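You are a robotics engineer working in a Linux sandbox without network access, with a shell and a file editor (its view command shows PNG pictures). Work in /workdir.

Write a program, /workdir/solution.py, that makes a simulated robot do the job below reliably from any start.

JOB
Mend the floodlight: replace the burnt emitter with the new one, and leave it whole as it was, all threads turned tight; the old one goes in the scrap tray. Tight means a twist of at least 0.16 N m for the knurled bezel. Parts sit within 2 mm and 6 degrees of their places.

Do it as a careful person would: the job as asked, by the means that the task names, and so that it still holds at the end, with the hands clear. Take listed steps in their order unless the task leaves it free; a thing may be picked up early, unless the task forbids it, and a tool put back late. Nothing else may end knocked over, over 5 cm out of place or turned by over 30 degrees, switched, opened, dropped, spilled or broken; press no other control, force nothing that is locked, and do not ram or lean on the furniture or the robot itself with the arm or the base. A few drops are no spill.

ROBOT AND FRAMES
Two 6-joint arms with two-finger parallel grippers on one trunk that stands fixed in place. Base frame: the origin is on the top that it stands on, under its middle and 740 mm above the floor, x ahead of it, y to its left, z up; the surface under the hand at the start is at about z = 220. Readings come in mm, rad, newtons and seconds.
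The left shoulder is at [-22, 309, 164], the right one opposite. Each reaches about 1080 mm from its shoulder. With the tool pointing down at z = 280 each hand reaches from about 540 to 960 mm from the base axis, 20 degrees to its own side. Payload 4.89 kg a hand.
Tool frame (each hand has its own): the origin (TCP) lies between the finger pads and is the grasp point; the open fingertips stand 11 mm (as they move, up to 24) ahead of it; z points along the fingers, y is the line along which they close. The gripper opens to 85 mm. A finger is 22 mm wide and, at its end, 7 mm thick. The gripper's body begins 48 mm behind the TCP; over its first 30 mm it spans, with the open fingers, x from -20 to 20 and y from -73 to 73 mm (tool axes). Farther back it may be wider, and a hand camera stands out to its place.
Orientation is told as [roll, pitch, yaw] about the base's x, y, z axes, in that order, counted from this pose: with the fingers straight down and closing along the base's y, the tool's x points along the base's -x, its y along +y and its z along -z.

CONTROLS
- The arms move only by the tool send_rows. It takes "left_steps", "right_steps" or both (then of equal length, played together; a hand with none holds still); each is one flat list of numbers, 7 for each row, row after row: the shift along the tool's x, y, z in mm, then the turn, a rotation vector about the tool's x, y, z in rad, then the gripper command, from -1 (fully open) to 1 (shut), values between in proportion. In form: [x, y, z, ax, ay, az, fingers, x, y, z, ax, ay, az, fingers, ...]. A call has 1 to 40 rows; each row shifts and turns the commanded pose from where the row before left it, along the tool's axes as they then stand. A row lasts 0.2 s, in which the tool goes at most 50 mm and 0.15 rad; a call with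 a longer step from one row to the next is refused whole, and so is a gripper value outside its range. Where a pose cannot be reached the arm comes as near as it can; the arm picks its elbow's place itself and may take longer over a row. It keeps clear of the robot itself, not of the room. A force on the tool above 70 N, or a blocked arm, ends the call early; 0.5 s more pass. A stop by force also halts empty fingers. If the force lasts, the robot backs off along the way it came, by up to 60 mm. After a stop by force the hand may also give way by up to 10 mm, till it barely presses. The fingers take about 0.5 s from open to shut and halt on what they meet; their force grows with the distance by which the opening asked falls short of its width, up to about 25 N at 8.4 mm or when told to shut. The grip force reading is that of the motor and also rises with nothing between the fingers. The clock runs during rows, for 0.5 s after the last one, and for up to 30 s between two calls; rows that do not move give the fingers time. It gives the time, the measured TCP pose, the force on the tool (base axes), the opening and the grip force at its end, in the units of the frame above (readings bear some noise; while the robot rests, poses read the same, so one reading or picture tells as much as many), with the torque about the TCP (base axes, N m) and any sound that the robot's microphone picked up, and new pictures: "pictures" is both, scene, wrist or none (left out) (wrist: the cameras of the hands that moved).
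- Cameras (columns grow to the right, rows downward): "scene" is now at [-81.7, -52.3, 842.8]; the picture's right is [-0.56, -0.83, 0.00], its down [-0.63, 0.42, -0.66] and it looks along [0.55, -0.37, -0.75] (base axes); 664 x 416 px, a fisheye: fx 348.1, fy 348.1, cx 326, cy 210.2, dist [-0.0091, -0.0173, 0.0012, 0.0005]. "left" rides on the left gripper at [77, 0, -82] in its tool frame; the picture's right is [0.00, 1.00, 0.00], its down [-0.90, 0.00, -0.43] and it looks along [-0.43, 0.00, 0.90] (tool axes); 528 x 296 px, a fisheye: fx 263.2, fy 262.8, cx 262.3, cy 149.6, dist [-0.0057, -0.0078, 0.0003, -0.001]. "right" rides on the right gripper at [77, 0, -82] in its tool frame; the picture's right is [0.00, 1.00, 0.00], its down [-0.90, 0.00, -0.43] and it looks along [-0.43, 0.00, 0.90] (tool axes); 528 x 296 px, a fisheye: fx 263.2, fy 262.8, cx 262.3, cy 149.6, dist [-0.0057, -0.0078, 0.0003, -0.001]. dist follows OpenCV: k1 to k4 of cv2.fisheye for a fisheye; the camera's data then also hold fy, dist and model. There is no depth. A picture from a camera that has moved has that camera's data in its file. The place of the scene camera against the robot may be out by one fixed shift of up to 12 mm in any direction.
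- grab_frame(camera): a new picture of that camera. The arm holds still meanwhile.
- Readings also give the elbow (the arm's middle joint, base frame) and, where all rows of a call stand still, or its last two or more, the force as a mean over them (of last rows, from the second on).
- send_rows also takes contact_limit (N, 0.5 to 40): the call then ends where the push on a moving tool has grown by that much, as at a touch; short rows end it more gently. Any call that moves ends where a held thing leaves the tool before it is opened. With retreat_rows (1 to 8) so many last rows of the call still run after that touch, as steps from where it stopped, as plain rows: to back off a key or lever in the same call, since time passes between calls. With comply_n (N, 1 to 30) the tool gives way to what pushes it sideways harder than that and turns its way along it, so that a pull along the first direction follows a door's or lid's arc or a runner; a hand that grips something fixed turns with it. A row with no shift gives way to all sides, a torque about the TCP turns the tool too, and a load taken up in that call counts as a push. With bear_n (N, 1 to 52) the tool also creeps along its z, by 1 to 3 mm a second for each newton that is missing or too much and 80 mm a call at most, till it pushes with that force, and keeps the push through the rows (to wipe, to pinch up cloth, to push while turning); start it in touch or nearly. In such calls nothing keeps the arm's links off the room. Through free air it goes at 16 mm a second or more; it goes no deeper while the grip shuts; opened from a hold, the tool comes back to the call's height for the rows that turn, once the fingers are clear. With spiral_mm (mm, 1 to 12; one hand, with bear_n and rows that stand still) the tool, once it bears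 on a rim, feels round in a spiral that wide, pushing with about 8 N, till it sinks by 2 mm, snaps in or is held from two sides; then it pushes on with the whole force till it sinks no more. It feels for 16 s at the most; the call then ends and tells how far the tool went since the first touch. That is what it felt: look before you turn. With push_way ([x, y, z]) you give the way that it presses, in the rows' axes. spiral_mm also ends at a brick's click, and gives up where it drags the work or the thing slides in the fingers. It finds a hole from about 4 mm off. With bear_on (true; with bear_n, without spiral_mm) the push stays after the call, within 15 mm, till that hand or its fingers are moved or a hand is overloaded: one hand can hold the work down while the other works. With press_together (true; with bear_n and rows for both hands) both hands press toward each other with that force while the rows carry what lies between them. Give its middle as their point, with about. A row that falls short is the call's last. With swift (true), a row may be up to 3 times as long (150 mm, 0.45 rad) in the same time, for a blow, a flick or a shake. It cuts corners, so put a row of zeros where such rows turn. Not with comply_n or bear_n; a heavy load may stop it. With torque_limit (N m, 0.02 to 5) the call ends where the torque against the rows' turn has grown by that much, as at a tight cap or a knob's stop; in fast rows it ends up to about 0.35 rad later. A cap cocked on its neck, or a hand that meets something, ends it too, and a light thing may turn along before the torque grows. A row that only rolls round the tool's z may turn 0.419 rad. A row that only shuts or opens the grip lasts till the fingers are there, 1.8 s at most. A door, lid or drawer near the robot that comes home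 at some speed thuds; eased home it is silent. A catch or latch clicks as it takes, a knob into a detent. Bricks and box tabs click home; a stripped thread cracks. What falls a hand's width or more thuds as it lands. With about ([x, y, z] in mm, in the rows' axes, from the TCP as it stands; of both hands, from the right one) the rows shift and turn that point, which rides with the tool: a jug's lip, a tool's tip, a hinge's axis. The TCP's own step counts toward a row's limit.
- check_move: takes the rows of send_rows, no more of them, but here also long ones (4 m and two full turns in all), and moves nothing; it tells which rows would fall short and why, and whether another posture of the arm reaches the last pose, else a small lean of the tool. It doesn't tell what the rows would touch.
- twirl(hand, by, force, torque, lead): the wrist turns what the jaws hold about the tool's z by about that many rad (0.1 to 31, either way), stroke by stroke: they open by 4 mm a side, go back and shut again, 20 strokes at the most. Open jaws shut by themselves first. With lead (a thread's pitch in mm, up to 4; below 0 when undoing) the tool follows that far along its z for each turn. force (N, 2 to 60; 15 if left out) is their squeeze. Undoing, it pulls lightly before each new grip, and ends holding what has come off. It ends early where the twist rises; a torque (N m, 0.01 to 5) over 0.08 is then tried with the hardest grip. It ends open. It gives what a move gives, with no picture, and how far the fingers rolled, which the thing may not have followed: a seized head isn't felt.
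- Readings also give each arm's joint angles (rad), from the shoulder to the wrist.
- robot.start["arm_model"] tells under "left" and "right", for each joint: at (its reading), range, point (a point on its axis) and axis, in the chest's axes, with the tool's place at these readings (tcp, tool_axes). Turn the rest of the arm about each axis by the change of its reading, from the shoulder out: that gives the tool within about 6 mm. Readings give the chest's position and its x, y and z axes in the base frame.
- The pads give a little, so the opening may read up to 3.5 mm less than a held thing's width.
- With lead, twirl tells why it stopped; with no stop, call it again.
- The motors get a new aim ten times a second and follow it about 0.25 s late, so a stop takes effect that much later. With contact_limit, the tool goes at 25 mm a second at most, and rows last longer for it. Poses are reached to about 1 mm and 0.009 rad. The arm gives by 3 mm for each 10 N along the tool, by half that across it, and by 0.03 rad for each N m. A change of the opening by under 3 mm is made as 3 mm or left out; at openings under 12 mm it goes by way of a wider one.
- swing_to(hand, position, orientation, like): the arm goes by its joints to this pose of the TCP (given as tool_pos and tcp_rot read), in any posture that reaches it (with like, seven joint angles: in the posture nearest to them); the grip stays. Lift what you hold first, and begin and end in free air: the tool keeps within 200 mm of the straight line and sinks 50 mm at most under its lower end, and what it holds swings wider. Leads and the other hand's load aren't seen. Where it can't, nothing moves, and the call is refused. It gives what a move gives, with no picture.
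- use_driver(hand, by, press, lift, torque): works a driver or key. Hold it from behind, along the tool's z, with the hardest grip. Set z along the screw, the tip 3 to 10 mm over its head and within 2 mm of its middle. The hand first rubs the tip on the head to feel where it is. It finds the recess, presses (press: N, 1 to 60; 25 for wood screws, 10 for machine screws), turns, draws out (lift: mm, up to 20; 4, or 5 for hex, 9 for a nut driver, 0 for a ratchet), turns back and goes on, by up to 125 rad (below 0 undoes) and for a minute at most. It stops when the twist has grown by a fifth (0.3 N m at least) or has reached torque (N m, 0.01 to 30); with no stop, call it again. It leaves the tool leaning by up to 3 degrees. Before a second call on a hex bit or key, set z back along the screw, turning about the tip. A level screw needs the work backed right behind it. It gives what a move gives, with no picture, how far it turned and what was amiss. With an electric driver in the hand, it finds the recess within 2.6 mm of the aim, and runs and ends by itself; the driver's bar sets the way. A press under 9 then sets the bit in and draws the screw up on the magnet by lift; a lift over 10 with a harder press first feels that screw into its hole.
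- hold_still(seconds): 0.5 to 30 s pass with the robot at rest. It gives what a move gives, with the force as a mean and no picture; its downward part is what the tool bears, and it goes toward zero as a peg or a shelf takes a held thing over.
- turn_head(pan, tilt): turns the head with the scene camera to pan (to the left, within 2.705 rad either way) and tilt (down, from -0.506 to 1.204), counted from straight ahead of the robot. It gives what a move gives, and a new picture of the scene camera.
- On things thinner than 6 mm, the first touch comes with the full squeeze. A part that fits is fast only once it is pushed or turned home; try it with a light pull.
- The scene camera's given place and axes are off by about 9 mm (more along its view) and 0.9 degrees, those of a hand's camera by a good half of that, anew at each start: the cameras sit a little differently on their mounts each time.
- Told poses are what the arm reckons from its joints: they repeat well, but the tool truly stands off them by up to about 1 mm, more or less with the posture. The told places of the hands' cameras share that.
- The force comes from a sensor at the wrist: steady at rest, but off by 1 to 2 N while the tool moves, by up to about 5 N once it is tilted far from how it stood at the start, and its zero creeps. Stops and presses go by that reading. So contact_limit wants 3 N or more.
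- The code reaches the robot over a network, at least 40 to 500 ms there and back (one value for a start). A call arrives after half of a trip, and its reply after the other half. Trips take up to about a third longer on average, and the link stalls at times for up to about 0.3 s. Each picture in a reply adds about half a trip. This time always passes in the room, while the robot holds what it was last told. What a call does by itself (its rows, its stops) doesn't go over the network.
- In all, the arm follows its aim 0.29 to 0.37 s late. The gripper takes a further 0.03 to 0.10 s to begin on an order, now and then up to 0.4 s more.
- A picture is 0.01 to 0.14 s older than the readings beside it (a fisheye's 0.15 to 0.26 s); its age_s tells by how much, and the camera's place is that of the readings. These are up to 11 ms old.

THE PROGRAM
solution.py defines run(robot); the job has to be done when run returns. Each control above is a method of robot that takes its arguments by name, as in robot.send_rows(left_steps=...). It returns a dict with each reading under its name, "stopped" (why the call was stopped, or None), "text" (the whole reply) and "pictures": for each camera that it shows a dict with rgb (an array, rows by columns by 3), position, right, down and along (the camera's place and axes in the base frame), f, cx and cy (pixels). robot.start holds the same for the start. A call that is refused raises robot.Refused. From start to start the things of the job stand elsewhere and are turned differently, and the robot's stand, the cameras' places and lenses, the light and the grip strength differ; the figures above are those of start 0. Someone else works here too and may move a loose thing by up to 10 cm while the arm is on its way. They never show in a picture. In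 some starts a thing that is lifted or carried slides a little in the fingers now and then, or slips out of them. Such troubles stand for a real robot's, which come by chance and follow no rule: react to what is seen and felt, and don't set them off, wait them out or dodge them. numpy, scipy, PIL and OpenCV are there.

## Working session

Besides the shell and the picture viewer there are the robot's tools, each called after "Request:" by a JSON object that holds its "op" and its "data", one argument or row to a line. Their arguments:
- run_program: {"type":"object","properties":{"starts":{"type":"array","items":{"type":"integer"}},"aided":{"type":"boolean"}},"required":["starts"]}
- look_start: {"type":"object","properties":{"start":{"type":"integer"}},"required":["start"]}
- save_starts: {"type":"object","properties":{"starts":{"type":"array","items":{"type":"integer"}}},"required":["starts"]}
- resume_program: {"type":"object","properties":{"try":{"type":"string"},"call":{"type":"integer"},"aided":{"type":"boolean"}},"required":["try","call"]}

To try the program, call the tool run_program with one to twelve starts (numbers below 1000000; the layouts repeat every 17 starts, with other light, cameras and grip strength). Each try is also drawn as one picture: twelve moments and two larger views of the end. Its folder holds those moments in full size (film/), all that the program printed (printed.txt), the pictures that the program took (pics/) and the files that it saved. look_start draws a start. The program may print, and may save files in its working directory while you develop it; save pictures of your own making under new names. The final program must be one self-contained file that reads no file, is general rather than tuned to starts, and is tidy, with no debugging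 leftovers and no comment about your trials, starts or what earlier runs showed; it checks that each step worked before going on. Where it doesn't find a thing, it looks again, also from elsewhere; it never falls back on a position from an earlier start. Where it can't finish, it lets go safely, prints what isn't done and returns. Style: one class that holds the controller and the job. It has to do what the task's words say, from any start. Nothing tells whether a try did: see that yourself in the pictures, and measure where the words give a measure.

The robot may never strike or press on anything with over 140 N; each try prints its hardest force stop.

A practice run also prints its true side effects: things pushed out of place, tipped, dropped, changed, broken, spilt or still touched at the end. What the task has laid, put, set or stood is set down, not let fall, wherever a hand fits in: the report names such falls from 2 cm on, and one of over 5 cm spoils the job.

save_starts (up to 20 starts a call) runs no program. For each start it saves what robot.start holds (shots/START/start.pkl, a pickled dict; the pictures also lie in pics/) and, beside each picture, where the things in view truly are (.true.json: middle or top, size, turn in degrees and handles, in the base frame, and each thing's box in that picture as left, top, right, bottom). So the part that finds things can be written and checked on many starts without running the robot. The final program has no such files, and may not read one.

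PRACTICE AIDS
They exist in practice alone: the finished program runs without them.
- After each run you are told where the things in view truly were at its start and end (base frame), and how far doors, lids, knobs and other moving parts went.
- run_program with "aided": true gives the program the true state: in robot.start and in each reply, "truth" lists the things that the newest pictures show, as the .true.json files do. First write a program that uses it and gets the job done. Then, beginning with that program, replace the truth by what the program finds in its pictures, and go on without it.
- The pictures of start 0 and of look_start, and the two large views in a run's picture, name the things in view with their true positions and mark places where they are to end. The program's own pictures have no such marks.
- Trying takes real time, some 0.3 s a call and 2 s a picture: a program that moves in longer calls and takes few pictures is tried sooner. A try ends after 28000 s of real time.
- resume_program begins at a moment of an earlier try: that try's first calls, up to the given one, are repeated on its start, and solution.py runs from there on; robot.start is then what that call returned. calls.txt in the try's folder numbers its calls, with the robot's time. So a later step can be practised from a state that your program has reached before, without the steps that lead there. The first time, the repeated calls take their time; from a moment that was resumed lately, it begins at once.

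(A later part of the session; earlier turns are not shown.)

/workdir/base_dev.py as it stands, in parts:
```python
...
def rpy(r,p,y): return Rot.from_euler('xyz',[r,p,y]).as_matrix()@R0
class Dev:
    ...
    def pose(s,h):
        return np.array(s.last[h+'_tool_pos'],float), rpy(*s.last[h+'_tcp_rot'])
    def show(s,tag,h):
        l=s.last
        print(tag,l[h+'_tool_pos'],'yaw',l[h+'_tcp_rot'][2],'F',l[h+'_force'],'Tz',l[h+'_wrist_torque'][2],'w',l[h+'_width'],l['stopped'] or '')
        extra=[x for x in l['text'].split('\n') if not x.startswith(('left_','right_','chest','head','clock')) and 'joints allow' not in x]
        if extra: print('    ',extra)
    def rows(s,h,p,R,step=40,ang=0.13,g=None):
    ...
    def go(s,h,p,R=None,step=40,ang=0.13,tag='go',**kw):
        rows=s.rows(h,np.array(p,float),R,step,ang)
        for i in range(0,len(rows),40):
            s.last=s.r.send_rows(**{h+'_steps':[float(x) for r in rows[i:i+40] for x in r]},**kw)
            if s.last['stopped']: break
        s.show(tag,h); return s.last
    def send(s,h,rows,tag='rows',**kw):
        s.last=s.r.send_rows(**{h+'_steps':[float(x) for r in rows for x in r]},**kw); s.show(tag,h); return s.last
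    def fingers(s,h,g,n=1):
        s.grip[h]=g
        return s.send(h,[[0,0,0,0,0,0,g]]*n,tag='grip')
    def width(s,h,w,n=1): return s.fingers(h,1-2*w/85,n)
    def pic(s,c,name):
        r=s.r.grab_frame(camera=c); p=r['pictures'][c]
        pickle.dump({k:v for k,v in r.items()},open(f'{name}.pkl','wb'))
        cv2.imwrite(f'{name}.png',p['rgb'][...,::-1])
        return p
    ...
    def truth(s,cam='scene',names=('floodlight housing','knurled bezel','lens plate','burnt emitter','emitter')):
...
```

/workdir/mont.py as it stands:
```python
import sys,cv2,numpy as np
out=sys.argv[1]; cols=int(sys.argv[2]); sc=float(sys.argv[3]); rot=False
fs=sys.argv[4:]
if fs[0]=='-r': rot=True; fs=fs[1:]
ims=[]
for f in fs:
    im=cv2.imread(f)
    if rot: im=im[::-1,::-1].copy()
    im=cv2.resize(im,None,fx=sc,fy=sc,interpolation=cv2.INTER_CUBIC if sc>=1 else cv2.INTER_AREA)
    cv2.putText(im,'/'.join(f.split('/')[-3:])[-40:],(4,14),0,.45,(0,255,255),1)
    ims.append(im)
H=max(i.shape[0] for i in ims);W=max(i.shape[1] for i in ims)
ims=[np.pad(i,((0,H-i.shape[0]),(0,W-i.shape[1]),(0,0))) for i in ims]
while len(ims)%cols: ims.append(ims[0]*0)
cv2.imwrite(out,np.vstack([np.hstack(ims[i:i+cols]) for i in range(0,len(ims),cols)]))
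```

Request:
{"op": "run_program", "data": {
  "starts": [11,3],
  "aided": true
}}

```text
start 11: the program ran to its end; ended at 35 s after 30 calls; force stops 0; side effects: none; picture: runs/008_start11/film.png
truly, at the start (base frame, mm): floodlight housing middle [186.0, -135.0, 39.0], turned -92.0 degrees; emitter middle [156.0, -301.0, 8.0], turned 16.0 degrees; lens plate middle [186.0, -135.0, 78.0], turned -92.0 degrees; knurled bezel middle [186.0, -135.0, 72.0], turned -92.0 degrees; burnt emitter middle [186.0, -135.0, 77.0], turned -92.0 degrees; flood scrap top [280.0, -317.0, 4.0], turned -74.0 degrees; leaflet middle [471.0, -198.0, 133.0], turned -87.0 degrees; leaflet middle [487.0, 290.0, 133.0], turned -90.0 degrees; ribbed block middle [248.0, -30.0, 8.0], turned -90.0 degrees; scrap tray middle [280.0, -317.0, 14.0], turned -74.0 degrees
truly, at the end (base frame, mm): floodlight housing middle [188.0, -136.0, 39.0], turned -91.0 degrees; emitter middle [156.0, -301.0, 8.0], turned 16.0 degrees; lens plate middle [187.0, -136.0, 78.0], turned -92.0 degrees; knurled bezel middle [188.0, -136.0, 72.0], turned -44.0 degrees; burnt emitter middle [187.0, -136.0, 77.0], turned -92.0 degrees; flood scrap top [280.0, -317.0, 4.0], turned -74.0 degrees; ribbed block middle [138.0, -30.0, 8.0], turned -90.0 degrees; ribbed block middle [248.0, -30.0, 8.0], turned -90.0 degrees; white keypad middle [28.0, -105.0, 8.0], turned -89.0 degrees; scrap tray middle [280.0, -317.0, 14.0], turned -74.0 degrees; leaflet middle [471.0, -198.0, 133.0], turned -87.0 degrees; blue balun carton middle [208.0, 290.0, 8.0], turned -86.0 degrees
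deep
go [329.8, -29.5, 340.1] yaw 0.0 F [0.4, -0.2, -0.2] Tz 0.0 w 85.2 
go [185.7, -134.9, 141.1] yaw -1.901 F [0.6, -0.4, 0.3] Tz 0.03 w 85.2 
go [185.9, -135.6, 62.2] yaw -1.899 F [0.1, 0.0, 0.1] Tz 0.02 w 85.2 
grip [185.6, -135.4, 62.5] yaw -1.899 F [-0.4, 0.5, 3.3] Tz 0.01 w 59.3 
rows [185.8, -136.2, 57.2] yaw -1.896 F [-5.1, 6.7, 41.6] Tz 0.26 w 59.5 
rows [185.9, -136.3, 57.1] yaw -1.897 F [-4.9, 6.3, 41.7] Tz 0.2 w 60.0 
rows [186.0, -136.6, 57.0] yaw -1.831 F [-2.0, 8.3, 41.6] Tz -0.29 w 60.0 
      T flood [187, -135, 39] y-92 t0 | knurl [187, -135, 71] y-89 t0
rows [186.3, -137.0, 57.1] yaw -1.753 F [-3.1, 5.5, 42.9] Tz -0.28 w 60.0 
      T flood [187, -135, 39] y-92 t0 | knurl [187, -135, 71] y-84 t0
rows [186.4, -137.1, 57.1] yaw -1.667 F [-2.8, 5.7, 43.6] Tz -0.23 w 60.0 
      T flood [187, -136, 39] y-92 t0 | knurl [187, -136, 71] y-79 t0
rows [186.6, -137.2, 57.1] yaw -1.59 F [-2.5, 5.5, 43.2] Tz -0.17 w 60.0 
      T flood [187, -136, 39] y-92 t0 | knurl [187, -136, 71] y-75 t0
rows [186.8, -137.2, 57.1] yaw -1.506 F [-3.2, 4.0, 42.9] Tz -0.12 w 60.0 
      T flood [187, -136, 39] y-92 t0 | knurl [187, -136, 72] y-70 t0
rows [186.9, -137.3, 56.6] yaw -1.422 F [-2.9, 5.5, 43.2] Tz -0.07 w 60.5 
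      T flood [187, -136, 39] y-92 t0 | knurl [187, -136, 72] y-66 t0
rows [187.0, -137.4, 56.6] yaw -1.348 F [0.3, 5.9, 42.6] Tz -0.04 w 60.5 
      T flood [187, -136, 39] y-92 t0 | knurl [187, -136, 72] y-61 t0
rows [187.2, -137.5, 56.5] yaw -1.264 F [0.3, 5.1, 42.6] Tz -0.08 w 60.0 
      T flood [187, -136, 39] y-92 t0 | knurl [187, -136, 72] y-56 t0
rows [187.3, -137.5, 56.5] yaw -1.188 F [0.0, 5.2, 42.6] Tz -0.09 w 60.0 
      T flood [187, -136, 39] y-92 t0 | knurl [187, -136, 72] y-52 t0
rows [187.4, -137.6, 56.5] yaw -1.103 F [0.0, 5.8, 42.9] Tz -0.04 w 60.5 
      T flood [187, -136, 39] y-92 t0 | knurl [187, -136, 72] y-47 t0
grip [186.0, -136.4, 43.3] yaw -1.103 F [-0.5, -1.7, 11.3] Tz 0.0 w 85.2 
go [187.0, -133.5, 136.1] yaw -1.896 F [0.4, -0.4, -0.4] Tz -0.02 w 85.2 
      T flood [188, -136, 39] y-91 t0 | emitt [156, -301, 8] y16 t0 | lens [187, -136, 78] y-92 t0 | knurl [188, -136, 72] y-44 t0 | burnt [187, -136, 77] y-92 t0

start 3: the program ran to its end; ended at 40 s after 30 calls; force stops 0; side effects: flood bezel is still touched; picture: runs/008_start3/film.png
truly, at the start (base frame, mm): floodlight housing middle [177.0, -162.0, 39.0], turned -89.0 degrees; emitter middle [185.0, -282.0, 8.0], turned -73.0 degrees; lens plate middle [177.0, -162.0, 78.0], turned -89.0 degrees; knurled bezel middle [177.0, -162.0, 72.0], turned -89.0 degrees; burnt emitter middle [177.0, -162.0, 77.0], turned -89.0 degrees; flood scrap top [246.0, -416.0, 4.0], turned -87.0 degrees; leaflet middle [461.0, -281.0, 133.0], turned -91.0 degrees; ribbed block middle [248.0, -30.0, 8.0], turned -90.0 degrees; scrap tray middle [246.0, -416.0, 14.0], turned -87.0 degrees; leaflet middle [487.0, 290.0, 133.0], turned -90.0 degrees; ribbed block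 middle [138.0, -30.0, 8.0], turned -90.0 degrees
truly, at the end (base frame, mm): floodlight housing middle [176.0, -164.0, 39.0], turned -89.0 degrees; emitter middle [185.0, -282.0, 8.0], turned -73.0 degrees; lens plate middle [176.0, -164.0, 78.0], turned -89.0 degrees; knurled bezel middle [176.0, -164.0, 72.0], turned -63.0 degrees; burnt emitter middle [176.0, -164.0, 77.0], turned -89.0 degrees; flood scrap top [246.0, -416.0, 4.0], turned -87.0 degrees; ribbed block middle [138.0, -30.0, 8.0], turned -90.0 degrees; ribbed block middle [248.0, -30.0, 8.0], turned -90.0 degrees; white keypad middle [28.0, -105.0, 8.0], turned -89.0 degrees; scrap tray middle [246.0, -416.0, 14.0], turned -87.0 degrees; leaflet middle [461.0, -281.0, 133.0], turned -91.0 degrees
tip
go [330.4, -30.2, 339.5] yaw 0.0 F [-0.5, -0.1, 0.3] Tz 0.0 w 85.1 
go [175.6, -161.5, 140.5] yaw -1.901 F [-0.4, -0.4, 0.8] Tz 0.02 w 85.1 
grip [175.5, -161.5, 140.6] yaw -1.901 F [0.1, -0.4, 0.8] Tz 0.01 w 44.0 
go [176.3, -162.5, 115.4] yaw -1.899 F [-0.5, 0.1, 0.4] Tz 0.01 w 44.0 
rows [177.3, -162.6, 108.4] yaw -1.901 F [-2.0, 6.9, 42.7] Tz 0.02 w 47.3 
rows [177.2, -162.7, 108.4] yaw -1.901 F [-2.1, 6.6, 42.4] Tz 0.01 w 47.3 
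rows [177.1, -162.9, 108.5] yaw -1.831 F [-0.4, 6.9, 41.8] Tz -0.3 w 47.3 
      T flood [177, -163, 39] y-88 t0 | knurl [177, -163, 71] y-84 t0
rows [177.1, -162.9, 108.5] yaw -1.751 F [-2.3, 7.1, 42.2] Tz -0.27 w 47.3 
      T flood [177, -163, 39] y-88 t0 | knurl [177, -163, 71] y-80 t0
rows [177.6, -163.4, 108.4] yaw -1.67 F [-1.5, 7.7, 41.8] Tz -0.24 w 47.3 
      T flood [177, -163, 39] y-88 t0 | knurl [177, -163, 71] y-75 t0
rows [177.7, -163.6, 108.4] yaw -1.587 F [-0.8, 7.5, 41.6] Tz -0.14 w 47.3 
      T flood [177, -163, 39] y-88 t0 | knurl [177, -163, 71] y-71 t0
rows [177.7, -163.7, 108.4] yaw -1.506 F [-1.2, 5.1, 41.4] Tz -0.13 w 47.3 
      T flood [178, -163, 39] y-88 t0 | knurl [178, -163, 72] y-66 t0
rows [177.4, -163.9, 108.4] yaw -1.424 F [-1.5, 5.8, 41.8] Tz -0.08 w 47.3 
      T flood [178, -163, 39] y-88 t0 | knurl [178, -163, 72] y-62 t0
rows [177.5, -163.9, 108.5] yaw -1.344 F [-2.3, 3.4, 41.8] Tz -0.06 w 47.3 
      T flood [178, -163, 39] y-88 t0 | knurl [178, -163, 72] y-57 t0
rows [177.8, -164.2, 108.7] yaw -1.26 F [-2.0, 4.0, 41.7] Tz -0.06 w 47.3 
      T flood [178, -163, 39] y-88 t0 | knurl [178, -163, 72] y-52 t0
rows [178.1, -164.2, 108.7] yaw -1.187 F [-0.7, 5.5, 41.1] Tz -0.05 w 47.3 
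      T flood [178, -163, 39] y-88 t0 | knurl [178, -163, 72] y-48 t0
rows [178.2, -164.3, 108.8] yaw -1.107 F [-1.3, 3.4, 41.6] Tz -0.06 w 46.8 
      T flood [178, -164, 39] y-88 t0 | knurl [178, -164, 72] y-43 t0
grip [178.3, -164.4, 108.8] yaw -1.105 F [-1.2, 3.3, 41.6] Tz -0.05 w 46.8 
go [176.5, -162.3, 109.1] yaw -1.496 F [-0.6, -0.3, 1.5] Tz 0.0 w 44.5 stopped in row 4 (left hand): the held thing left the tool; the commanded pose is now the measured one
     ['stopped in row 4 (left hand): the held thing left the tool; the commanded pose is now the measured one']
      T flood [176, -164, 39] y-89 t0 | emitt [185, -282, 8] y-73 t0 | lens [176, -163, 78] y-89 t0 | knurl [176, -164, 72] y-63 t0 | burnt [176, -163, 77] y-89 t0
```

```bash
cd /workdir; cat base_dev.py > solution.py; cat >> solution.py <<'E'
def run(robot):
    d=Dev(robot); h='left'
    t={x['name']:x for x in robot.start['truth']}
    P=np.array(t['floodlight housing']['centre']);P[2]=0
    mode='tight' if abs(P[0]-186)<2 else 'undo'
    d.go(h,[330,-30,340])
    R=rpy(0,0,-1.9)
    d.go(h,P+[0,0,140],R)
    N=('floodlight housing','knurled bezel')
    d.width(h,43)
    d.go(h,P+[0,0,115],R)
    g=d.grip[h]
    d.send(h,[[0,0,0,0,0,0,g]]*10,bear_n=45,bear_on=True)
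    if mode=='tight':
        for i in range(8):
            d.send(h,[[0,0,0,0,0,0.04,g]]*2,bear_n=45,bear_on=True)
            d.truth(h,names=N)
        d.send(h,[[0,0,-10,0,0,0,g]]*3)
        d.send(h,[[0,0,-10,0,0,0,g]]*2)
        return
    d.send(h,[[0,0,0,0,0,-0.06,g]]*12,bear_n=45,bear_on=True)
    d.send(h,[[0,0,-10,0,0,0,g]]*3)
    d.go(h,P+[0,0,125],R)
    d.width(h,72)
    d.truth(h,names=N)
    d.go(h,P+[0,0,82],R)
    for i in range(8):
        d.last=robot.twirl(hand=h,by=-3.14,lead=-2.0,force=15); d.show('twirl',h)
        d.truth(h,names=N)
        if d.last[h+'_width']<62: break
    d.grip[h]=1
    d.go(h,P+[0,0,140],None)
    d.truth(h)
    d.pic(h,'a')
E
```

```text
(no output)
```

Request:
{"op": "run_program", "data": {
  "starts": [11,3],
  "aided": true
}}

```text
start 11: the program ran to its end; ended at 29 s after 23 calls; force stops 0; side effects: none; picture: runs/009_start11/film.png
truly, at the start (base frame, mm): floodlight housing middle [186.0, -135.0, 39.0], turned -92.0 degrees; emitter middle [156.0, -301.0, 8.0], turned 16.0 degrees; lens plate middle [186.0, -135.0, 78.0], turned -92.0 degrees; knurled bezel middle [186.0, -135.0, 72.0], turned -92.0 degrees; burnt emitter middle [186.0, -135.0, 77.0], turned -92.0 degrees; flood scrap top [280.0, -317.0, 4.0], turned -74.0 degrees; leaflet middle [471.0, -198.0, 133.0], turned -87.0 degrees; leaflet middle [487.0, 290.0, 133.0], turned -90.0 degrees; ribbed block middle [248.0, -30.0, 8.0], turned -90.0 degrees; scrap tray middle [280.0, -317.0, 14.0], turned -74.0 degrees
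truly, at the end (base frame, mm): floodlight housing middle [195.0, -133.0, 39.0], turned -104.0 degrees; emitter middle [156.0, -301.0, 8.0], turned 16.0 degrees; lens plate middle [195.0, -133.0, 78.0], turned -104.0 degrees; knurled bezel middle [195.0, -133.0, 72.0], turned -104.0 degrees; burnt emitter middle [195.0, -133.0, 77.0], turned -104.0 degrees; flood scrap top [280.0, -317.0, 4.0], turned -74.0 degrees; ribbed block middle [138.0, -30.0, 8.0], turned -90.0 degrees; ribbed block middle [248.0, -30.0, 8.0], turned -90.0 degrees; white keypad middle [28.0, -105.0, 8.0], turned -89.0 degrees; scrap tray middle [280.0, -317.0, 14.0], turned -74.0 degrees; leaflet middle [471.0, -198.0, 133.0], turned -87.0 degrees; blue balun carton middle [208.0, 290.0, 8.0], turned -86.0 degrees
go [329.7, -30.0, 339.7] yaw -0.002 F [0.4, -0.1, -0.4] Tz 0.0 w 85.2 
go [185.2, -135.2, 140.6] yaw -1.897 F [0.3, -0.3, 0.2] Tz 0.02 w 85.2 
grip [185.4, -135.2, 140.7] yaw -1.895 F [0.5, -0.4, 0.1] Tz 0.02 w 43.7 
go [186.5, -134.4, 115.2] yaw -1.904 F [-0.1, -0.5, 0.3] Tz 0.01 w 43.7 
rows [187.3, -135.5, 108.5] yaw -1.904 F [-1.8, 7.6, 43.5] Tz 0.0 w 45.6 
rows [187.1, -136.7, 108.4] yaw -1.967 F [-2.0, 4.8, 45.8] Tz 0.53 w 45.6 
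      T flood [186, -135, 39] y-93 t0 | knurl [186, -135, 71] y-93 t0
rows [186.4, -138.0, 108.1] yaw -2.04 F [-6.4, -0.3, 44.6] Tz 0.56 w 46.1 
      T flood [186, -135, 39] y-93 t0 | knurl [186, -135, 71] y-93 t0
rows [184.8, -139.2, 108.1] yaw -2.122 F [-8.9, -4.0, 44.0] Tz 0.61 w 45.6 
      T flood [186, -135, 39] y-93 t0 | knurl [186, -135, 71] y-93 t0
rows [183.8, -138.7, 108.0] yaw -2.204 F [-10.5, -5.9, 43.6] Tz 0.67 w 46.1 
      T flood [187, -135, 39] y-95 t0 | knurl [187, -135, 71] y-95 t0
rows [183.9, -138.7, 108.0] yaw -2.29 F [-10.6, -4.2, 44.7] Tz 0.54 w 46.1 
      T flood [188, -134, 39] y-97 t0 | knurl [188, -134, 71] y-97 t0
rows [183.7, -138.6, 107.9] yaw -2.359 F [-11.4, -3.9, 44.6] Tz 0.67 w 46.1 
      T flood [188, -133, 39] y-98 t0 | knurl [188, -133, 71] y-98 t0
rows [184.1, -137.8, 108.0] yaw -2.447 F [-12.7, -1.3, 45.5] Tz 0.5 w 46.3 
      T flood [190, -132, 39] y-100 t0 | knurl [190, -132, 71] y-101 t0
rows [184.2, -137.1, 107.5] yaw -2.522 F [-11.2, 2.2, 45.8] Tz 0.64 w 47.3 
      T flood [192, -133, 39] y-103 t0 | knurl [192, -133, 71] y-103 t0
rows [186.8, -135.0, 118.4] yaw -2.546 F [0.2, -0.4, -0.3] Tz 0.0 w 42.7 stopped in row 3 (left hand): the held thing left the tool; the commanded pose is now the measured one
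     ['stopped in row 3 (left hand): the held thing left the tool; the commanded pose is now the measured one']
rows [186.6, -134.7, 138.4] yaw -2.548 F [0.3, -0.5, -0.2] Tz -0.01 w 42.7

start 3: the program ran to its end; ended at 321 s after 30 calls; force stops 0; side effects: none; picture: runs/009_start3/film.png
truly, at the start (base frame, mm): floodlight housing middle [177.0, -162.0, 39.0], turned -89.0 degrees; emitter middle [185.0, -282.0, 8.0], turned -73.0 degrees; lens plate middle [177.0, -162.0, 78.0], turned -89.0 degrees; knurled bezel middle [177.0, -162.0, 72.0], turned -89.0 degrees; burnt emitter middle [177.0, -162.0, 77.0], turned -89.0 degrees; flood scrap top [246.0, -416.0, 4.0], turned -87.0 degrees; leaflet middle [461.0, -281.0, 133.0], turned -91.0 degrees; ribbed block middle [248.0, -30.0, 8.0], turned -90.0 degrees; scrap tray middle [246.0, -416.0, 14.0], turned -87.0 degrees; leaflet middle [487.0, 290.0, 133.0], turned -90.0 degrees; ribbed block middle [138.0, -30.0, 8.0], turned -90.0 degrees
truly, at the end (base frame, mm): floodlight housing middle [177.0, -160.0, 39.0], turned 104.0 degrees; emitter middle [185.0, -282.0, 8.0], turned -73.0 degrees; lens plate middle [178.0, -161.0, 78.0], turned 104.0 degrees; knurled bezel middle [177.0, -160.0, 76.0], turned -54.0 degrees; burnt emitter middle [178.0, -161.0, 77.0], turned 104.0 degrees; flood scrap top [246.0, -416.0, 4.0], turned -87.0 degrees; ribbed block middle [138.0, -30.0, 8.0], turned -90.0 degrees; ribbed block middle [248.0, -30.0, 8.0], turned -90.0 degrees; white keypad middle [28.0, -105.0, 8.0], turned -89.0 degrees; scrap tray middle [246.0, -416.0, 14.0], turned -87.0 degrees; leaflet middle [461.0, -281.0, 133.0], turned -91.0 degrees
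.1, -0.6, 0.6] Tz 0.0 w 42.3 stopped in row 3 (left hand): the held thing left the tool; the commanded pose is now the measured one
     ['stopped in row 3 (left hand): the held thing left the tool; the commanded pose is now the measured one']
go [176.9, -162.4, 125.3] yaw -1.902 F [-0.4, 0.6, -0.1] Tz 0.0 w 42.3 
grip [177.0, -162.3, 125.3] yaw -1.9 F [-0.2, 0.8, -0.1] Tz 0.0 w 72.5 
      T flood [177, -163, 39] y-88 t0 | knurl [177, -163, 72] y-47 t0
go [177.5, -161.8, 82.3] yaw -1.9 F [0.0, 0.3, 0.2] Tz 0.02 w 72.5 
twirl [177.2, -160.9, 84.0] yaw -1.913 F [0.0, 0.3, 0.7] Tz 0.0 w 73.6 
     ['fingers rolled: -3.142', 'strokes: 4']
      T flood [177, -162, 39] y-88 t0 | knurl [177, -162, 72] y132 t0
twirl [177.5, -162.4, 86.0] yaw -1.921 F [0.5, -0.1, -0.4] Tz -0.01 w 73.6 
     ['fingers rolled: -3.142', 'strokes: 4']
      T flood [178, -163, 39] y-81 t0 | knurl [178, -163, 73] y-48 t0
twirl [177.5, -161.5, 88.0] yaw -1.929 F [-0.9, -0.5, 0.0] Tz -0.01 w 73.6 
     ['fingers rolled: -3.142', 'strokes: 4']
      T flood [178, -162, 39] y-80 t0 | knurl [178, -162, 74] y131 t0
twirl [177.3, -160.7, 89.3] yaw -1.937 F [-0.6, -0.4, -0.4] Tz -0.01 w 73.6 
     ['fingers rolled: -3.142', 'strokes: 4']
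      T flood [178, -161, 39] y-77 t0 | knurl [178, -161, 75] y-49 t0
twirl [176.8, -159.3, 92.0] yaw -1.941 F [-0.4, 0.4, 1.0] Tz -0.01 w 73.9 
     ['fingers rolled: -3.142', 'strokes: 4']
      T flood [177, -160, 39] y-76 t0 | knurl [177, -160, 75] y131 t0
twirl [177.2, -158.7, 95.8] yaw -1.941 F [-0.6, 0.8, 1.1] Tz 0.0 w 73.9 
     ['fingers rolled: -3.142', 'strokes: 4']
      T flood [178, -159, 39] y-74 t0 | knurl [178, -159, 76] y-48 t0
twirl [177.0, -157.2, 98.2] yaw -1.946 F [0.6, -0.1, 1.2] Tz 0.0 w 74.8 
     ['fingers rolled: -3.142', 'strokes: 4']
      T flood [177, -158, 39] y-57 t0 | knurl [177, -158, 76] y131 t0
twirl [176.8, -157.2, 99.6] yaw -1.946 F [0.1, 0.2, 0.1] Tz -0.01 w 73.6 
     ['fingers rolled: -3.142', 'strokes: 4']
      T flood [178, -158, 39] y103 t0 | knurl [178, -158, 76] y-50 t0
go [177.0, -161.3, 139.8] yaw -1.946 F [-0.4, -0.2, -0.4] Tz 0.0 w 7.3 stopped in row 2 (left hand): the held thing left the tool; the commanded pose is now the measured one
     ['stopped in row 2 (left hand): the held thing left the tool; the commanded pose is now the measured one']
      T flood [177, -160, 39] y104 t0 | emitt [185, -282, 8] y-73 t0 | lens [178, -161, 78] y104 t0 | knurl [177, -160, 76] y-54 t0 | burnt [178, -161, 77] y104 t0
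```

```bash
cd /workdir; sed -i "s/if extra: print/extra=[x for x in extra if not x.startswith('stopped')]\n        if extra: print/" base_dev.py; cat base_dev.py > solution.py; cat >> solution.py <<'E'
def run(robot):
    d=Dev(robot); h='left'
    t={x['name']:x for x in robot.start['truth']}
    P=np.array(t['floodlight housing']['centre']);P[2]=0
    show=d.show
    d.show=lambda *a:None
    d.go(h,[330,-30,340])
    R=rpy(0,0,-2.4)
    d.go(h,P+[0,0,140],R)
    N=('floodlight housing','knurled bezel')
    d.width(h,43)
    d.go(h,P+[0,0,115],R)
    g=d.grip[h]
    d.send(h,[[0,0,0,0,0,0,g]]*10,bear_n=45,bear_on=True)
    d.send(h,[[0,0,0,0,0,-0.06,g]]*12,bear_n=45,bear_on=True)
    d.send(h,[[0,0,-10,0,0,0,g]]*3)
    d.go(h,P+[0,0,125],R)
    d.width(h,72)
    d.truth(h,names=N)
    for i in range(10):
        z=82+0.7*i
        d.go(h,P+[0,0,z],R,ang=0.14)
        d.fingers(h,1)
        d.send(h,[[0,0,0,0,0,-0.2618,1]]*12,bear_n=5); show('turn',h)
        d.truth(h,names=N)
        d.send(h,[[0,0,-2,0,0,0,1]]*3+[[0,0,0,0,0,0,1]]*2); show('pull',h)
        if d.last[h+'_force'][2]>-2.5: break
        d.send(h,[[0,0,2,0,0,0,1]]*2)
        d.width(h,72)
    d.show=show
    d.go(h,P+[0,0,140],None)
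    d.truth(h)
    d.pic(h,'a')
E
```

```text
(no output)
```

Request:
{"op": "run_program", "data": {
  "starts": [3],
  "aided": true
}}

```text
start 3: the program ran to its end; ended at 60 s after 32 calls; force stops 0; side effects: flood bezel is still touched; picture: runs/010_start3/film.png
truly, at the start (base frame, mm): floodlight housing middle [177.0, -162.0, 39.0], turned -89.0 degrees; emitter middle [185.0, -282.0, 8.0], turned -73.0 degrees; lens plate middle [177.0, -162.0, 78.0], turned -89.0 degrees; knurled bezel middle [177.0, -162.0, 72.0], turned -89.0 degrees; burnt emitter middle [177.0, -162.0, 77.0], turned -89.0 degrees; flood scrap top [246.0, -416.0, 4.0], turned -87.0 degrees; leaflet middle [461.0, -281.0, 133.0], turned -91.0 degrees; ribbed block middle [248.0, -30.0, 8.0], turned -90.0 degrees; scrap tray middle [246.0, -416.0, 14.0], turned -87.0 degrees; leaflet middle [487.0, 290.0, 133.0], turned -90.0 degrees; ribbed block middle [138.0, -30.0, 8.0], turned -90.0 degrees
truly, at the end (base frame, mm): floodlight housing middle [177.0, -162.0, 39.0], turned -88.0 degrees; emitter middle [185.0, -282.0, 8.0], turned -73.0 degrees; lens plate middle [176.0, -161.0, 78.0], turned -88.0 degrees; knurled bezel middle [177.0, -162.0, 73.0], turned -132.0 degrees; burnt emitter middle [176.0, -161.0, 77.0], turned -88.0 degrees; flood scrap top [246.0, -416.0, 4.0], turned -87.0 degrees; ribbed block middle [138.0, -30.0, 8.0], turned -90.0 degrees; ribbed block middle [248.0, -30.0, 8.0], turned -90.0 degrees; white keypad middle [28.0, -105.0, 8.0], turned -89.0 degrees; scrap tray middle [246.0, -416.0, 14.0], turned -87.0 degrees; leaflet middle [461.0, -281.0, 133.0], turned -91.0 degrees
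      T flood [177, -163, 39] y-88 t0 | knurl [177, -163, 72] y-48 t0
turn [177.2, -162.1, 82.8] yaw -0.831 F [0.3, 0.2, 3.1] Tz -0.04 w 59.9 
     ["left hand out of reach, approached as far as the arm can: row 7 (row 7: the arm would meet the robot's body; short by 0.0 mm and 0.262 rad)"]
      T flood [177, -162, 39] y-88 t0 | knurl [177, -162, 72] y42 t0
pull [176.8, -161.7, 84.9] yaw -0.829 F [-0.7, -0.6, -3.5] Tz 0.0 w 59.9 
turn [177.2, -162.0, 82.7] yaw -0.782 F [-0.6, 1.0, 4.6] Tz -0.04 w 59.9 
     ["left hand out of reach, approached as far as the arm can: row 7 (row 7: the arm would meet the robot's body; short by 0.0 mm and 0.209 rad)"]
      T flood [177, -162, 39] y-88 t0 | knurl [177, -162, 72] y135 t0
pull [177.1, -162.0, 82.7] yaw -0.78 F [0.0, 0.0, -3.1] Tz -0.01 w 59.9 
turn [177.3, -162.1, 81.0] yaw -0.776 F [-0.4, 0.3, 4.9] Tz -0.03 w 59.9 
     ["left hand out of reach, approached as far as the arm can: row 7 (row 7: the arm would meet the robot's body; short by 0.0 mm and 0.209 rad)"]
      T flood [177, -162, 39] y-88 t0 | knurl [177, -162, 73] y-132 t0
pull [176.6, -161.3, 81.3] yaw -0.777 F [0.7, 0.0, -1.8] Tz -0.02 w 59.9 
go [176.6, -161.3, 81.3] yaw -0.777 F [0.5, 0.0, -1.7] Tz -0.02 w 59.9 
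     ['left hand out of reach, approached as far as the arm can: row 1 (row 1: the arm would meet the other arm; short by 29.0 mm and 0.0 rad)']
      T flood [177, -162, 39] y-88 t0 | emitt [185, -282, 8] y-73 t0 | lens [176, -161, 78] y-88 t0 | knurl [177, -162, 73] y-132 t0 | burnt [176, -161, 77] y-88 t0
```

View /workdir/runs/010_start3/film.png

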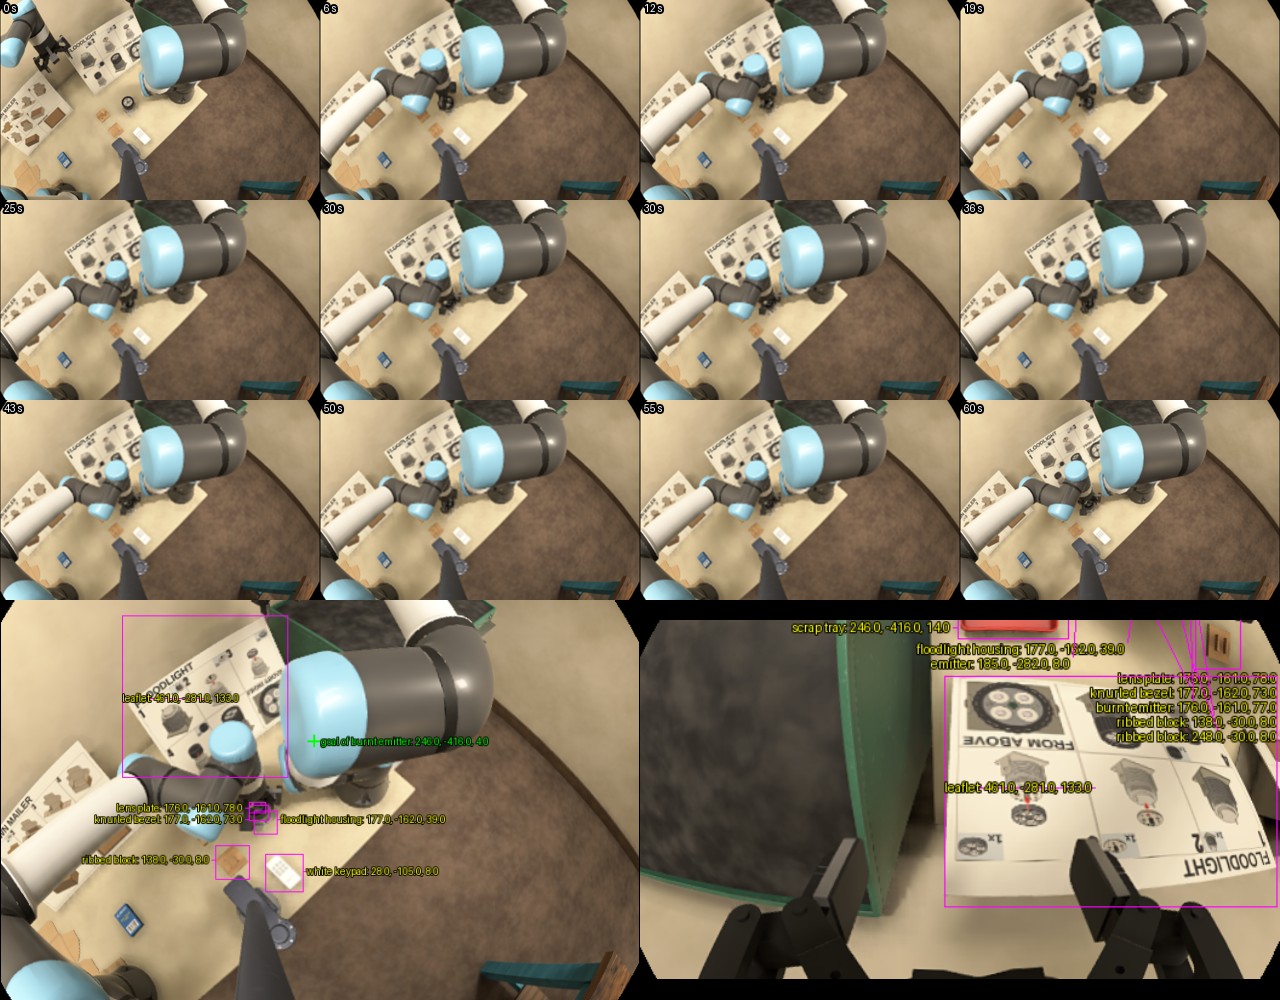

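```bash
cd /workdir; cat >> base_dev.py <<'E'
    def path(s,h,poses,step=40,ang=0.13,tag='path',**kw):
        keep=s.last; rows=[]
        p0,Ra=s.pose(h)
        for p,R in poses:
            p=np.array(p,float)
            rv=Rot.from_matrix(Ra.T@R).as_rotvec()
            n=int(max(1,np.ceil(np.linalg.norm(p-p0)/step),np.ceil(np.linalg.norm(rv)/ang)))
            for i in range(n):
                rows.append(list(Ra.T@((p-p0)/n))+list(rv/n)+[s.grip[h]]); Ra=Ra@Rot.from_rotvec(rv/n).as_matrix()
            p0=p
        for i in range(0,len(rows),40):
            s.last=s.r.send_rows(**{h+'_steps':[float(x) for r in rows[i:i+40] for x in r]},**kw)
            if s.last['stopped']: break
        s.show(tag,h)
    def park(s):
        p,R=s.pose('left')
        s.path('left',[([p[0],p[1],380],R),([330,150,380],R)])
        p,R=s.pose('right')
        B=np.array([60,-420.]); a0=np.arctan2(p[1]-B[1],p[0]-B[0])
        poses=[([p[0],p[1],max(p[2],400)],R)]
        for a in np.linspace(a0,3.0,16):
            poses.append(([B[0]+270*np.cos(a),B[1]+270*np.sin(a),450],rpy(0,0,a-a0)))
        s.path('right',poses)
        print(s.last['right_joint angles'])
E
cat base_dev.py > solution.py; cat >> solution.py <<'E'
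def run(robot):
    d=Dev(robot); h='left'
    d.park()
    for i,(pan,tilt) in enumerate([(-0.3,1.2),(-1.6,0.7),(-2.7,0.6)]):
        r=robot.turn_head(pan=pan,tilt=tilt); cv2.imwrite(f's{i}.png',r['pictures']['scene']['rgb'][...,::-1])
    robot.turn_head(pan=-0.3,tilt=1.2)
    d.go(h,[300,0,200],rpy(0,0.9,0)@np.eye(3) if 0 else rpy(0,0,0))
    d.go(h,[280,0,200],rpy(0,0.9,0)); d.pic(h,'m0')
    d.go(h,[280,0,200],rpy(0,1.5,0)); d.pic(h,'m1')
    d.go(h,[280,0,200],rpy(0,0,0))
    r=robot.check_move(left_steps=[100,0,0,0,0,0,-1, 0,0,150,0,0,0,-1, 50,0,0,0,0,0,-1,50,0,0,0,0,0,-1,50,0,0,0,0,0,-1])
    print({k:v for k,v in r.items() if k not in ('truth','pictures')})
    r=robot.check_move(left_steps=[10,0,0,0,0,0,-1])
    print({k:v for k,v in r.items() if k not in ('truth','pictures')})
    print({k:v for k,v in d.last.items() if k not in ('truth','pictures','text')})
E
```

```text
(no output)
```

Request:
{"op": "run_program", "data": {
  "starts": [3],
  "aided": true
}}

```text
start 3: the program ran to its end; ended at 32 s after 14 calls; force stops 0; side effects: none; picture: runs/011_start3/film.png
truly, at the start (base frame, mm): floodlight housing middle [177.0, -162.0, 39.0], turned -89.0 degrees; emitter middle [185.0, -282.0, 8.0], turned -73.0 degrees; lens plate middle [177.0, -162.0, 78.0], turned -89.0 degrees; knurled bezel middle [177.0, -162.0, 72.0], turned -89.0 degrees; burnt emitter middle [177.0, -162.0, 77.0], turned -89.0 degrees; flood scrap top [246.0, -416.0, 4.0], turned -87.0 degrees; leaflet middle [461.0, -281.0, 133.0], turned -91.0 degrees; ribbed block middle [248.0, -30.0, 8.0], turned -90.0 degrees; scrap tray middle [246.0, -416.0, 14.0], turned -87.0 degrees; leaflet middle [487.0, 290.0, 133.0], turned -90.0 degrees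; ribbed block middle [138.0, -30.0, 8.0], turned -90.0 degrees
truly, at the end (base frame, mm): floodlight housing middle [177.0, -162.0, 39.0], turned -89.0 degrees; emitter middle [185.0, -282.0, 8.0], turned -73.0 degrees; lens plate middle [177.0, -162.0, 78.0], turned -89.0 degrees; knurled bezel middle [177.0, -162.0, 72.0], turned -89.0 degrees; burnt emitter middle [177.0, -162.0, 77.0], turned -89.0 degrees; flood scrap top [246.0, -416.0, 4.0], turned -87.0 degrees; ribbed block middle [248.0, -30.0, 8.0], turned -90.0 degrees; ribbed block middle [138.0, -30.0, 8.0], turned -90.0 degrees; white keypad middle [28.0, -105.0, 8.0], turned -89.0 degrees; leaflet middle [461.0, -281.0, 133.0], turned -91.0 degrees; blue balun carton middle [208.0, 290.0, 8.0], turned -86.0 degrees; leaflet middle [487.0, 290.0, 133.0], turned -90.0 degrees
path [329.6, 149.8, 379.8] yaw 0.0 F [-0.5, -0.8, -0.1] Tz 0.0 w 85.1 
path [-206.9, -382.4, 448.7] yaw -3.124 F [0.3, 0.7, -0.2] Tz 0.0 w 85.1 
[2.482, -0.548, 0.0, 1.686, 1.136, 1.571, -0.677]
go [300.3, 0.6, 200.2] yaw 0.0 F [0.1, 0.5, 0.2] Tz 0.01 w 85.1 
go [280.3, 0.1, 200.4] yaw -0.003 F [-0.2, -0.1, 0.7] Tz 0.02 w 85.1 
go [266.4, 0.3, 201.0] yaw -0.012 F [-0.3, -0.7, 1.1] Tz -0.05 w 85.1 stopped in row 5 (left hand): the arm was blocked (forearm on something outside); the commanded pose is now the measured one
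     ['the left forearm leant on something, up to 57 N', 'hardest press of base, trunk or arm so far: 57 N', 'stops so far: 1']
go [280.1, 0.5, 200.5] yaw 0.0 F [-0.6, 0.1, 0.8] Tz 0.0 w 85.1 
     ['hardest press of base, trunk or arm so far: 57 N', 'stops so far: 1']
{'stopped': None, 'text': "left hand would fall short: row 4, 5 (row 4: the arm would meet the robot's body; short by 24.0 mm and 0.0 rad; no clear posture reaches the last pose from here)", 'left hand would fall short': "row 4, 5 (row 4: the arm would meet the robot's body; short by 24.0 mm and 0.0 rad; no clear posture reaches the last pose from here)"}
{'stopped': None, 'text': 'every row is in reach', 'every row is in reach': ''}
{'stopped': None, 'clock': 31.5, 'left_tool_pos': [280.1, 0.5, 200.5], 'left_tcp_rot': [-0.002, 0.004, 0.0], 'left_force': [-0.6, 0.1, 0.8], 'left_wrist_torque': [-0.01, -0.09, 0.0], 'left_width': 85.1, 'left_grip_force': 0.1, 'left_joint angles': [0.799, -0.021, 0.0, 1.976, 1.953, 1.567, 0.798], 'left_elbow': [49.3, 421.9, 589.1], 'right_tool_pos': [-206.9, -382.1, 448.7], 'right_tcp_rot': [0.003, 0.0, -3.126], 'right_force': [0.0, 0.8, -0.1], 'right_wrist_torque': [-0.12, 0.03, 0.0], 'right_width': 85.1, 'right_grip_force': 0.1, 'right_joint angles': [2.478, -0.548, 0.0, 1.686, 1.136, 1.569, -0.679], 'right_elbow': [229.9, -562.0, 527.0], "left joints allow a turn about the tool's z of": [3.84, -2.269], 'chest position': [0.1, 0.1, 164.1], 'chest axes': [[1.0, 0.0, 0.0], [0.0, 1.0, 0.0], [0.0, 0.0, 1.0]], 'head pan, tilt': [-0.298, 1.199], 'hardest press of base, trunk or arm so far': '57 N', 'stops so far': 1}
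```

```bash
cd /workdir; r=$(ls -d runs/*/ | tail -1); python3 mont.py v/a.png 2 1 $r/s{0,1,2}.png $r/m{0,1}.png
```

```text
(no output)
```

View /workdir/v/a.png

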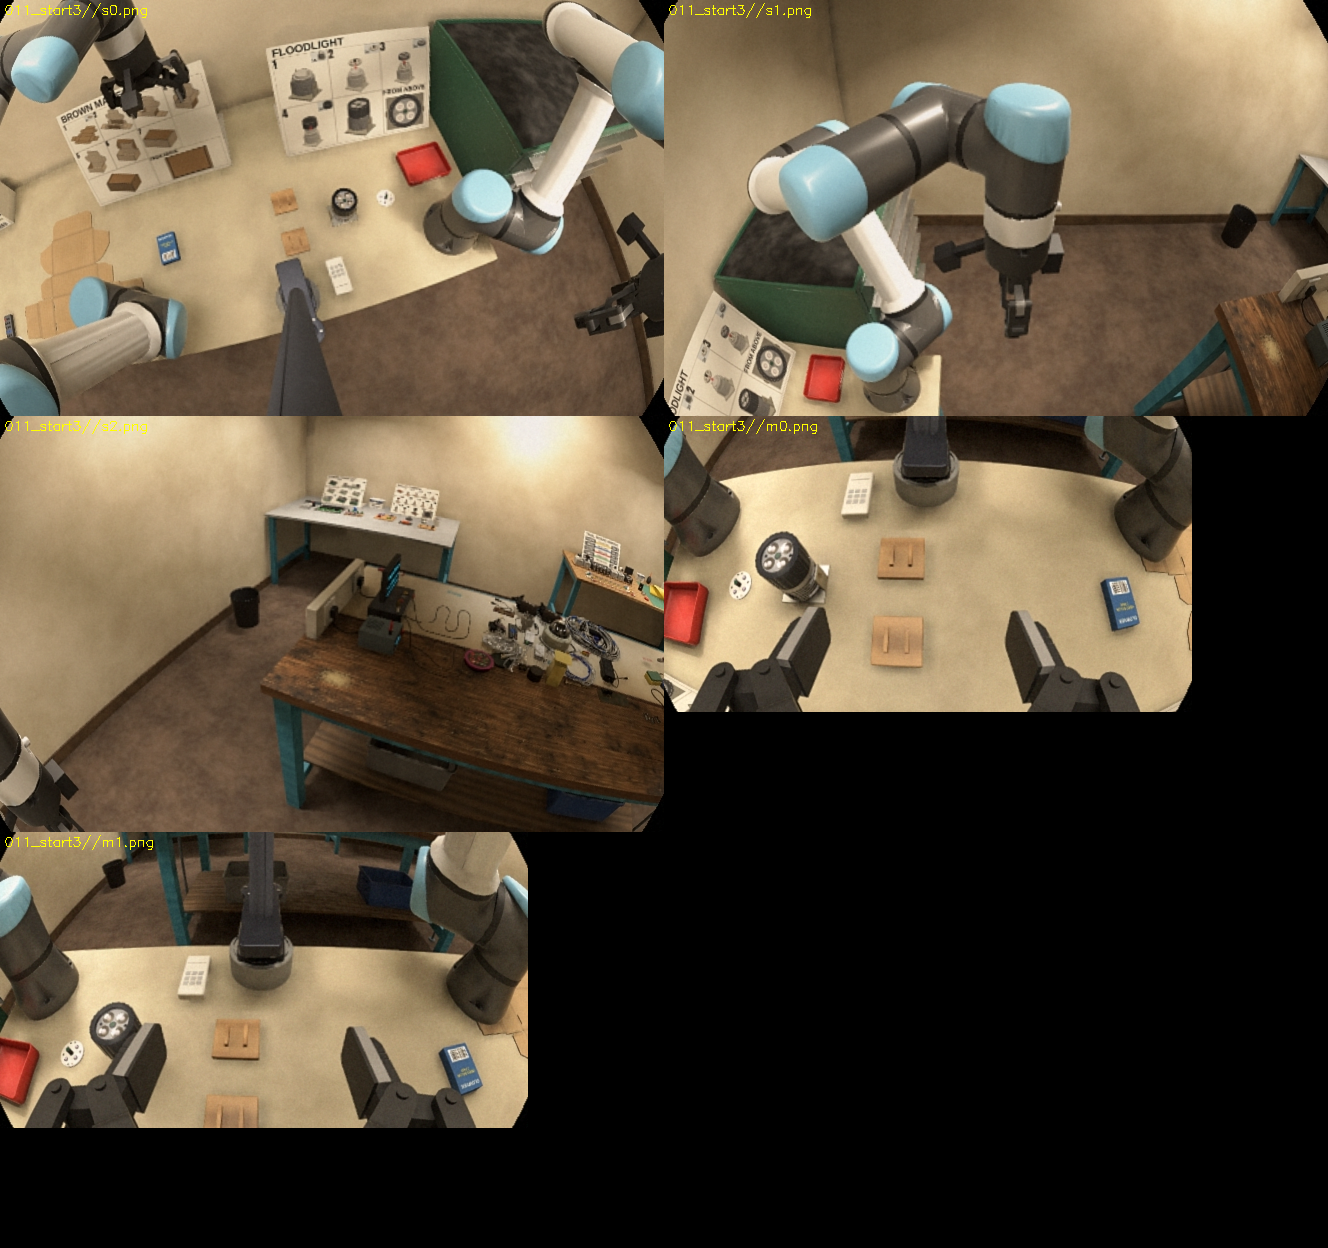

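```bash
cd /workdir; cat base_dev.py > solution.py; cat >> solution.py <<'E'
def run(robot):
    d=Dev(robot); h='left'
    t={x['name']:x for x in robot.start['truth']}
    P=np.array(t['floodlight housing']['centre']);P[2]=0
    show=d.show
    d.show=lambda *a:None
    d.park()
    R=rpy(0,0,-4.0)
    d.path(h,[([280,-50,250],rpy(0,0,-2)),(P+[0,0,140],R)])
    N=('floodlight housing','knurled bezel')
    d.width(h,43)
    d.go(h,P+[0,0,115],R)
    g=d.grip[h]
    d.send(h,[[0,0,0,0,0,0,g]]*10,bear_n=45,bear_on=True)
    d.send(h,[[0,0,0,0,0,-0.06,g]]*12,bear_n=45,bear_on=True)
    d.send(h,[[0,0,-10,0,0,0,g]]*3)
    d.go(h,P+[0,0,125],R)
    d.width(h,72)
    d.truth(h,names=N)
    for i in range(12):
        z=82+0.6*i
        d.go(h,P+[0,0,z],R,ang=0.14)
        d.fingers(h,1)
        d.send(h,[[0,0,0,0,0,-0.2618,1]]*10,bear_n=5); show('turn',h)
        d.truth(h,names=N)
        d.send(h,[[0,0,-2,0,0,0,1]]*4+[[0,0,0,0,0,0,1]]*2); show('pull',h)
        if d.last[h+'_force'][2]>-2.5: break
        d.send(h,[[0,0,2,0,0,0,1]]*3)
        d.width(h,72)
    d.show=show
    d.go(h,P+[0,0,140],None)
    d.truth(h)
    d.pic(h,'a')
E
```

```text
(no output)
```

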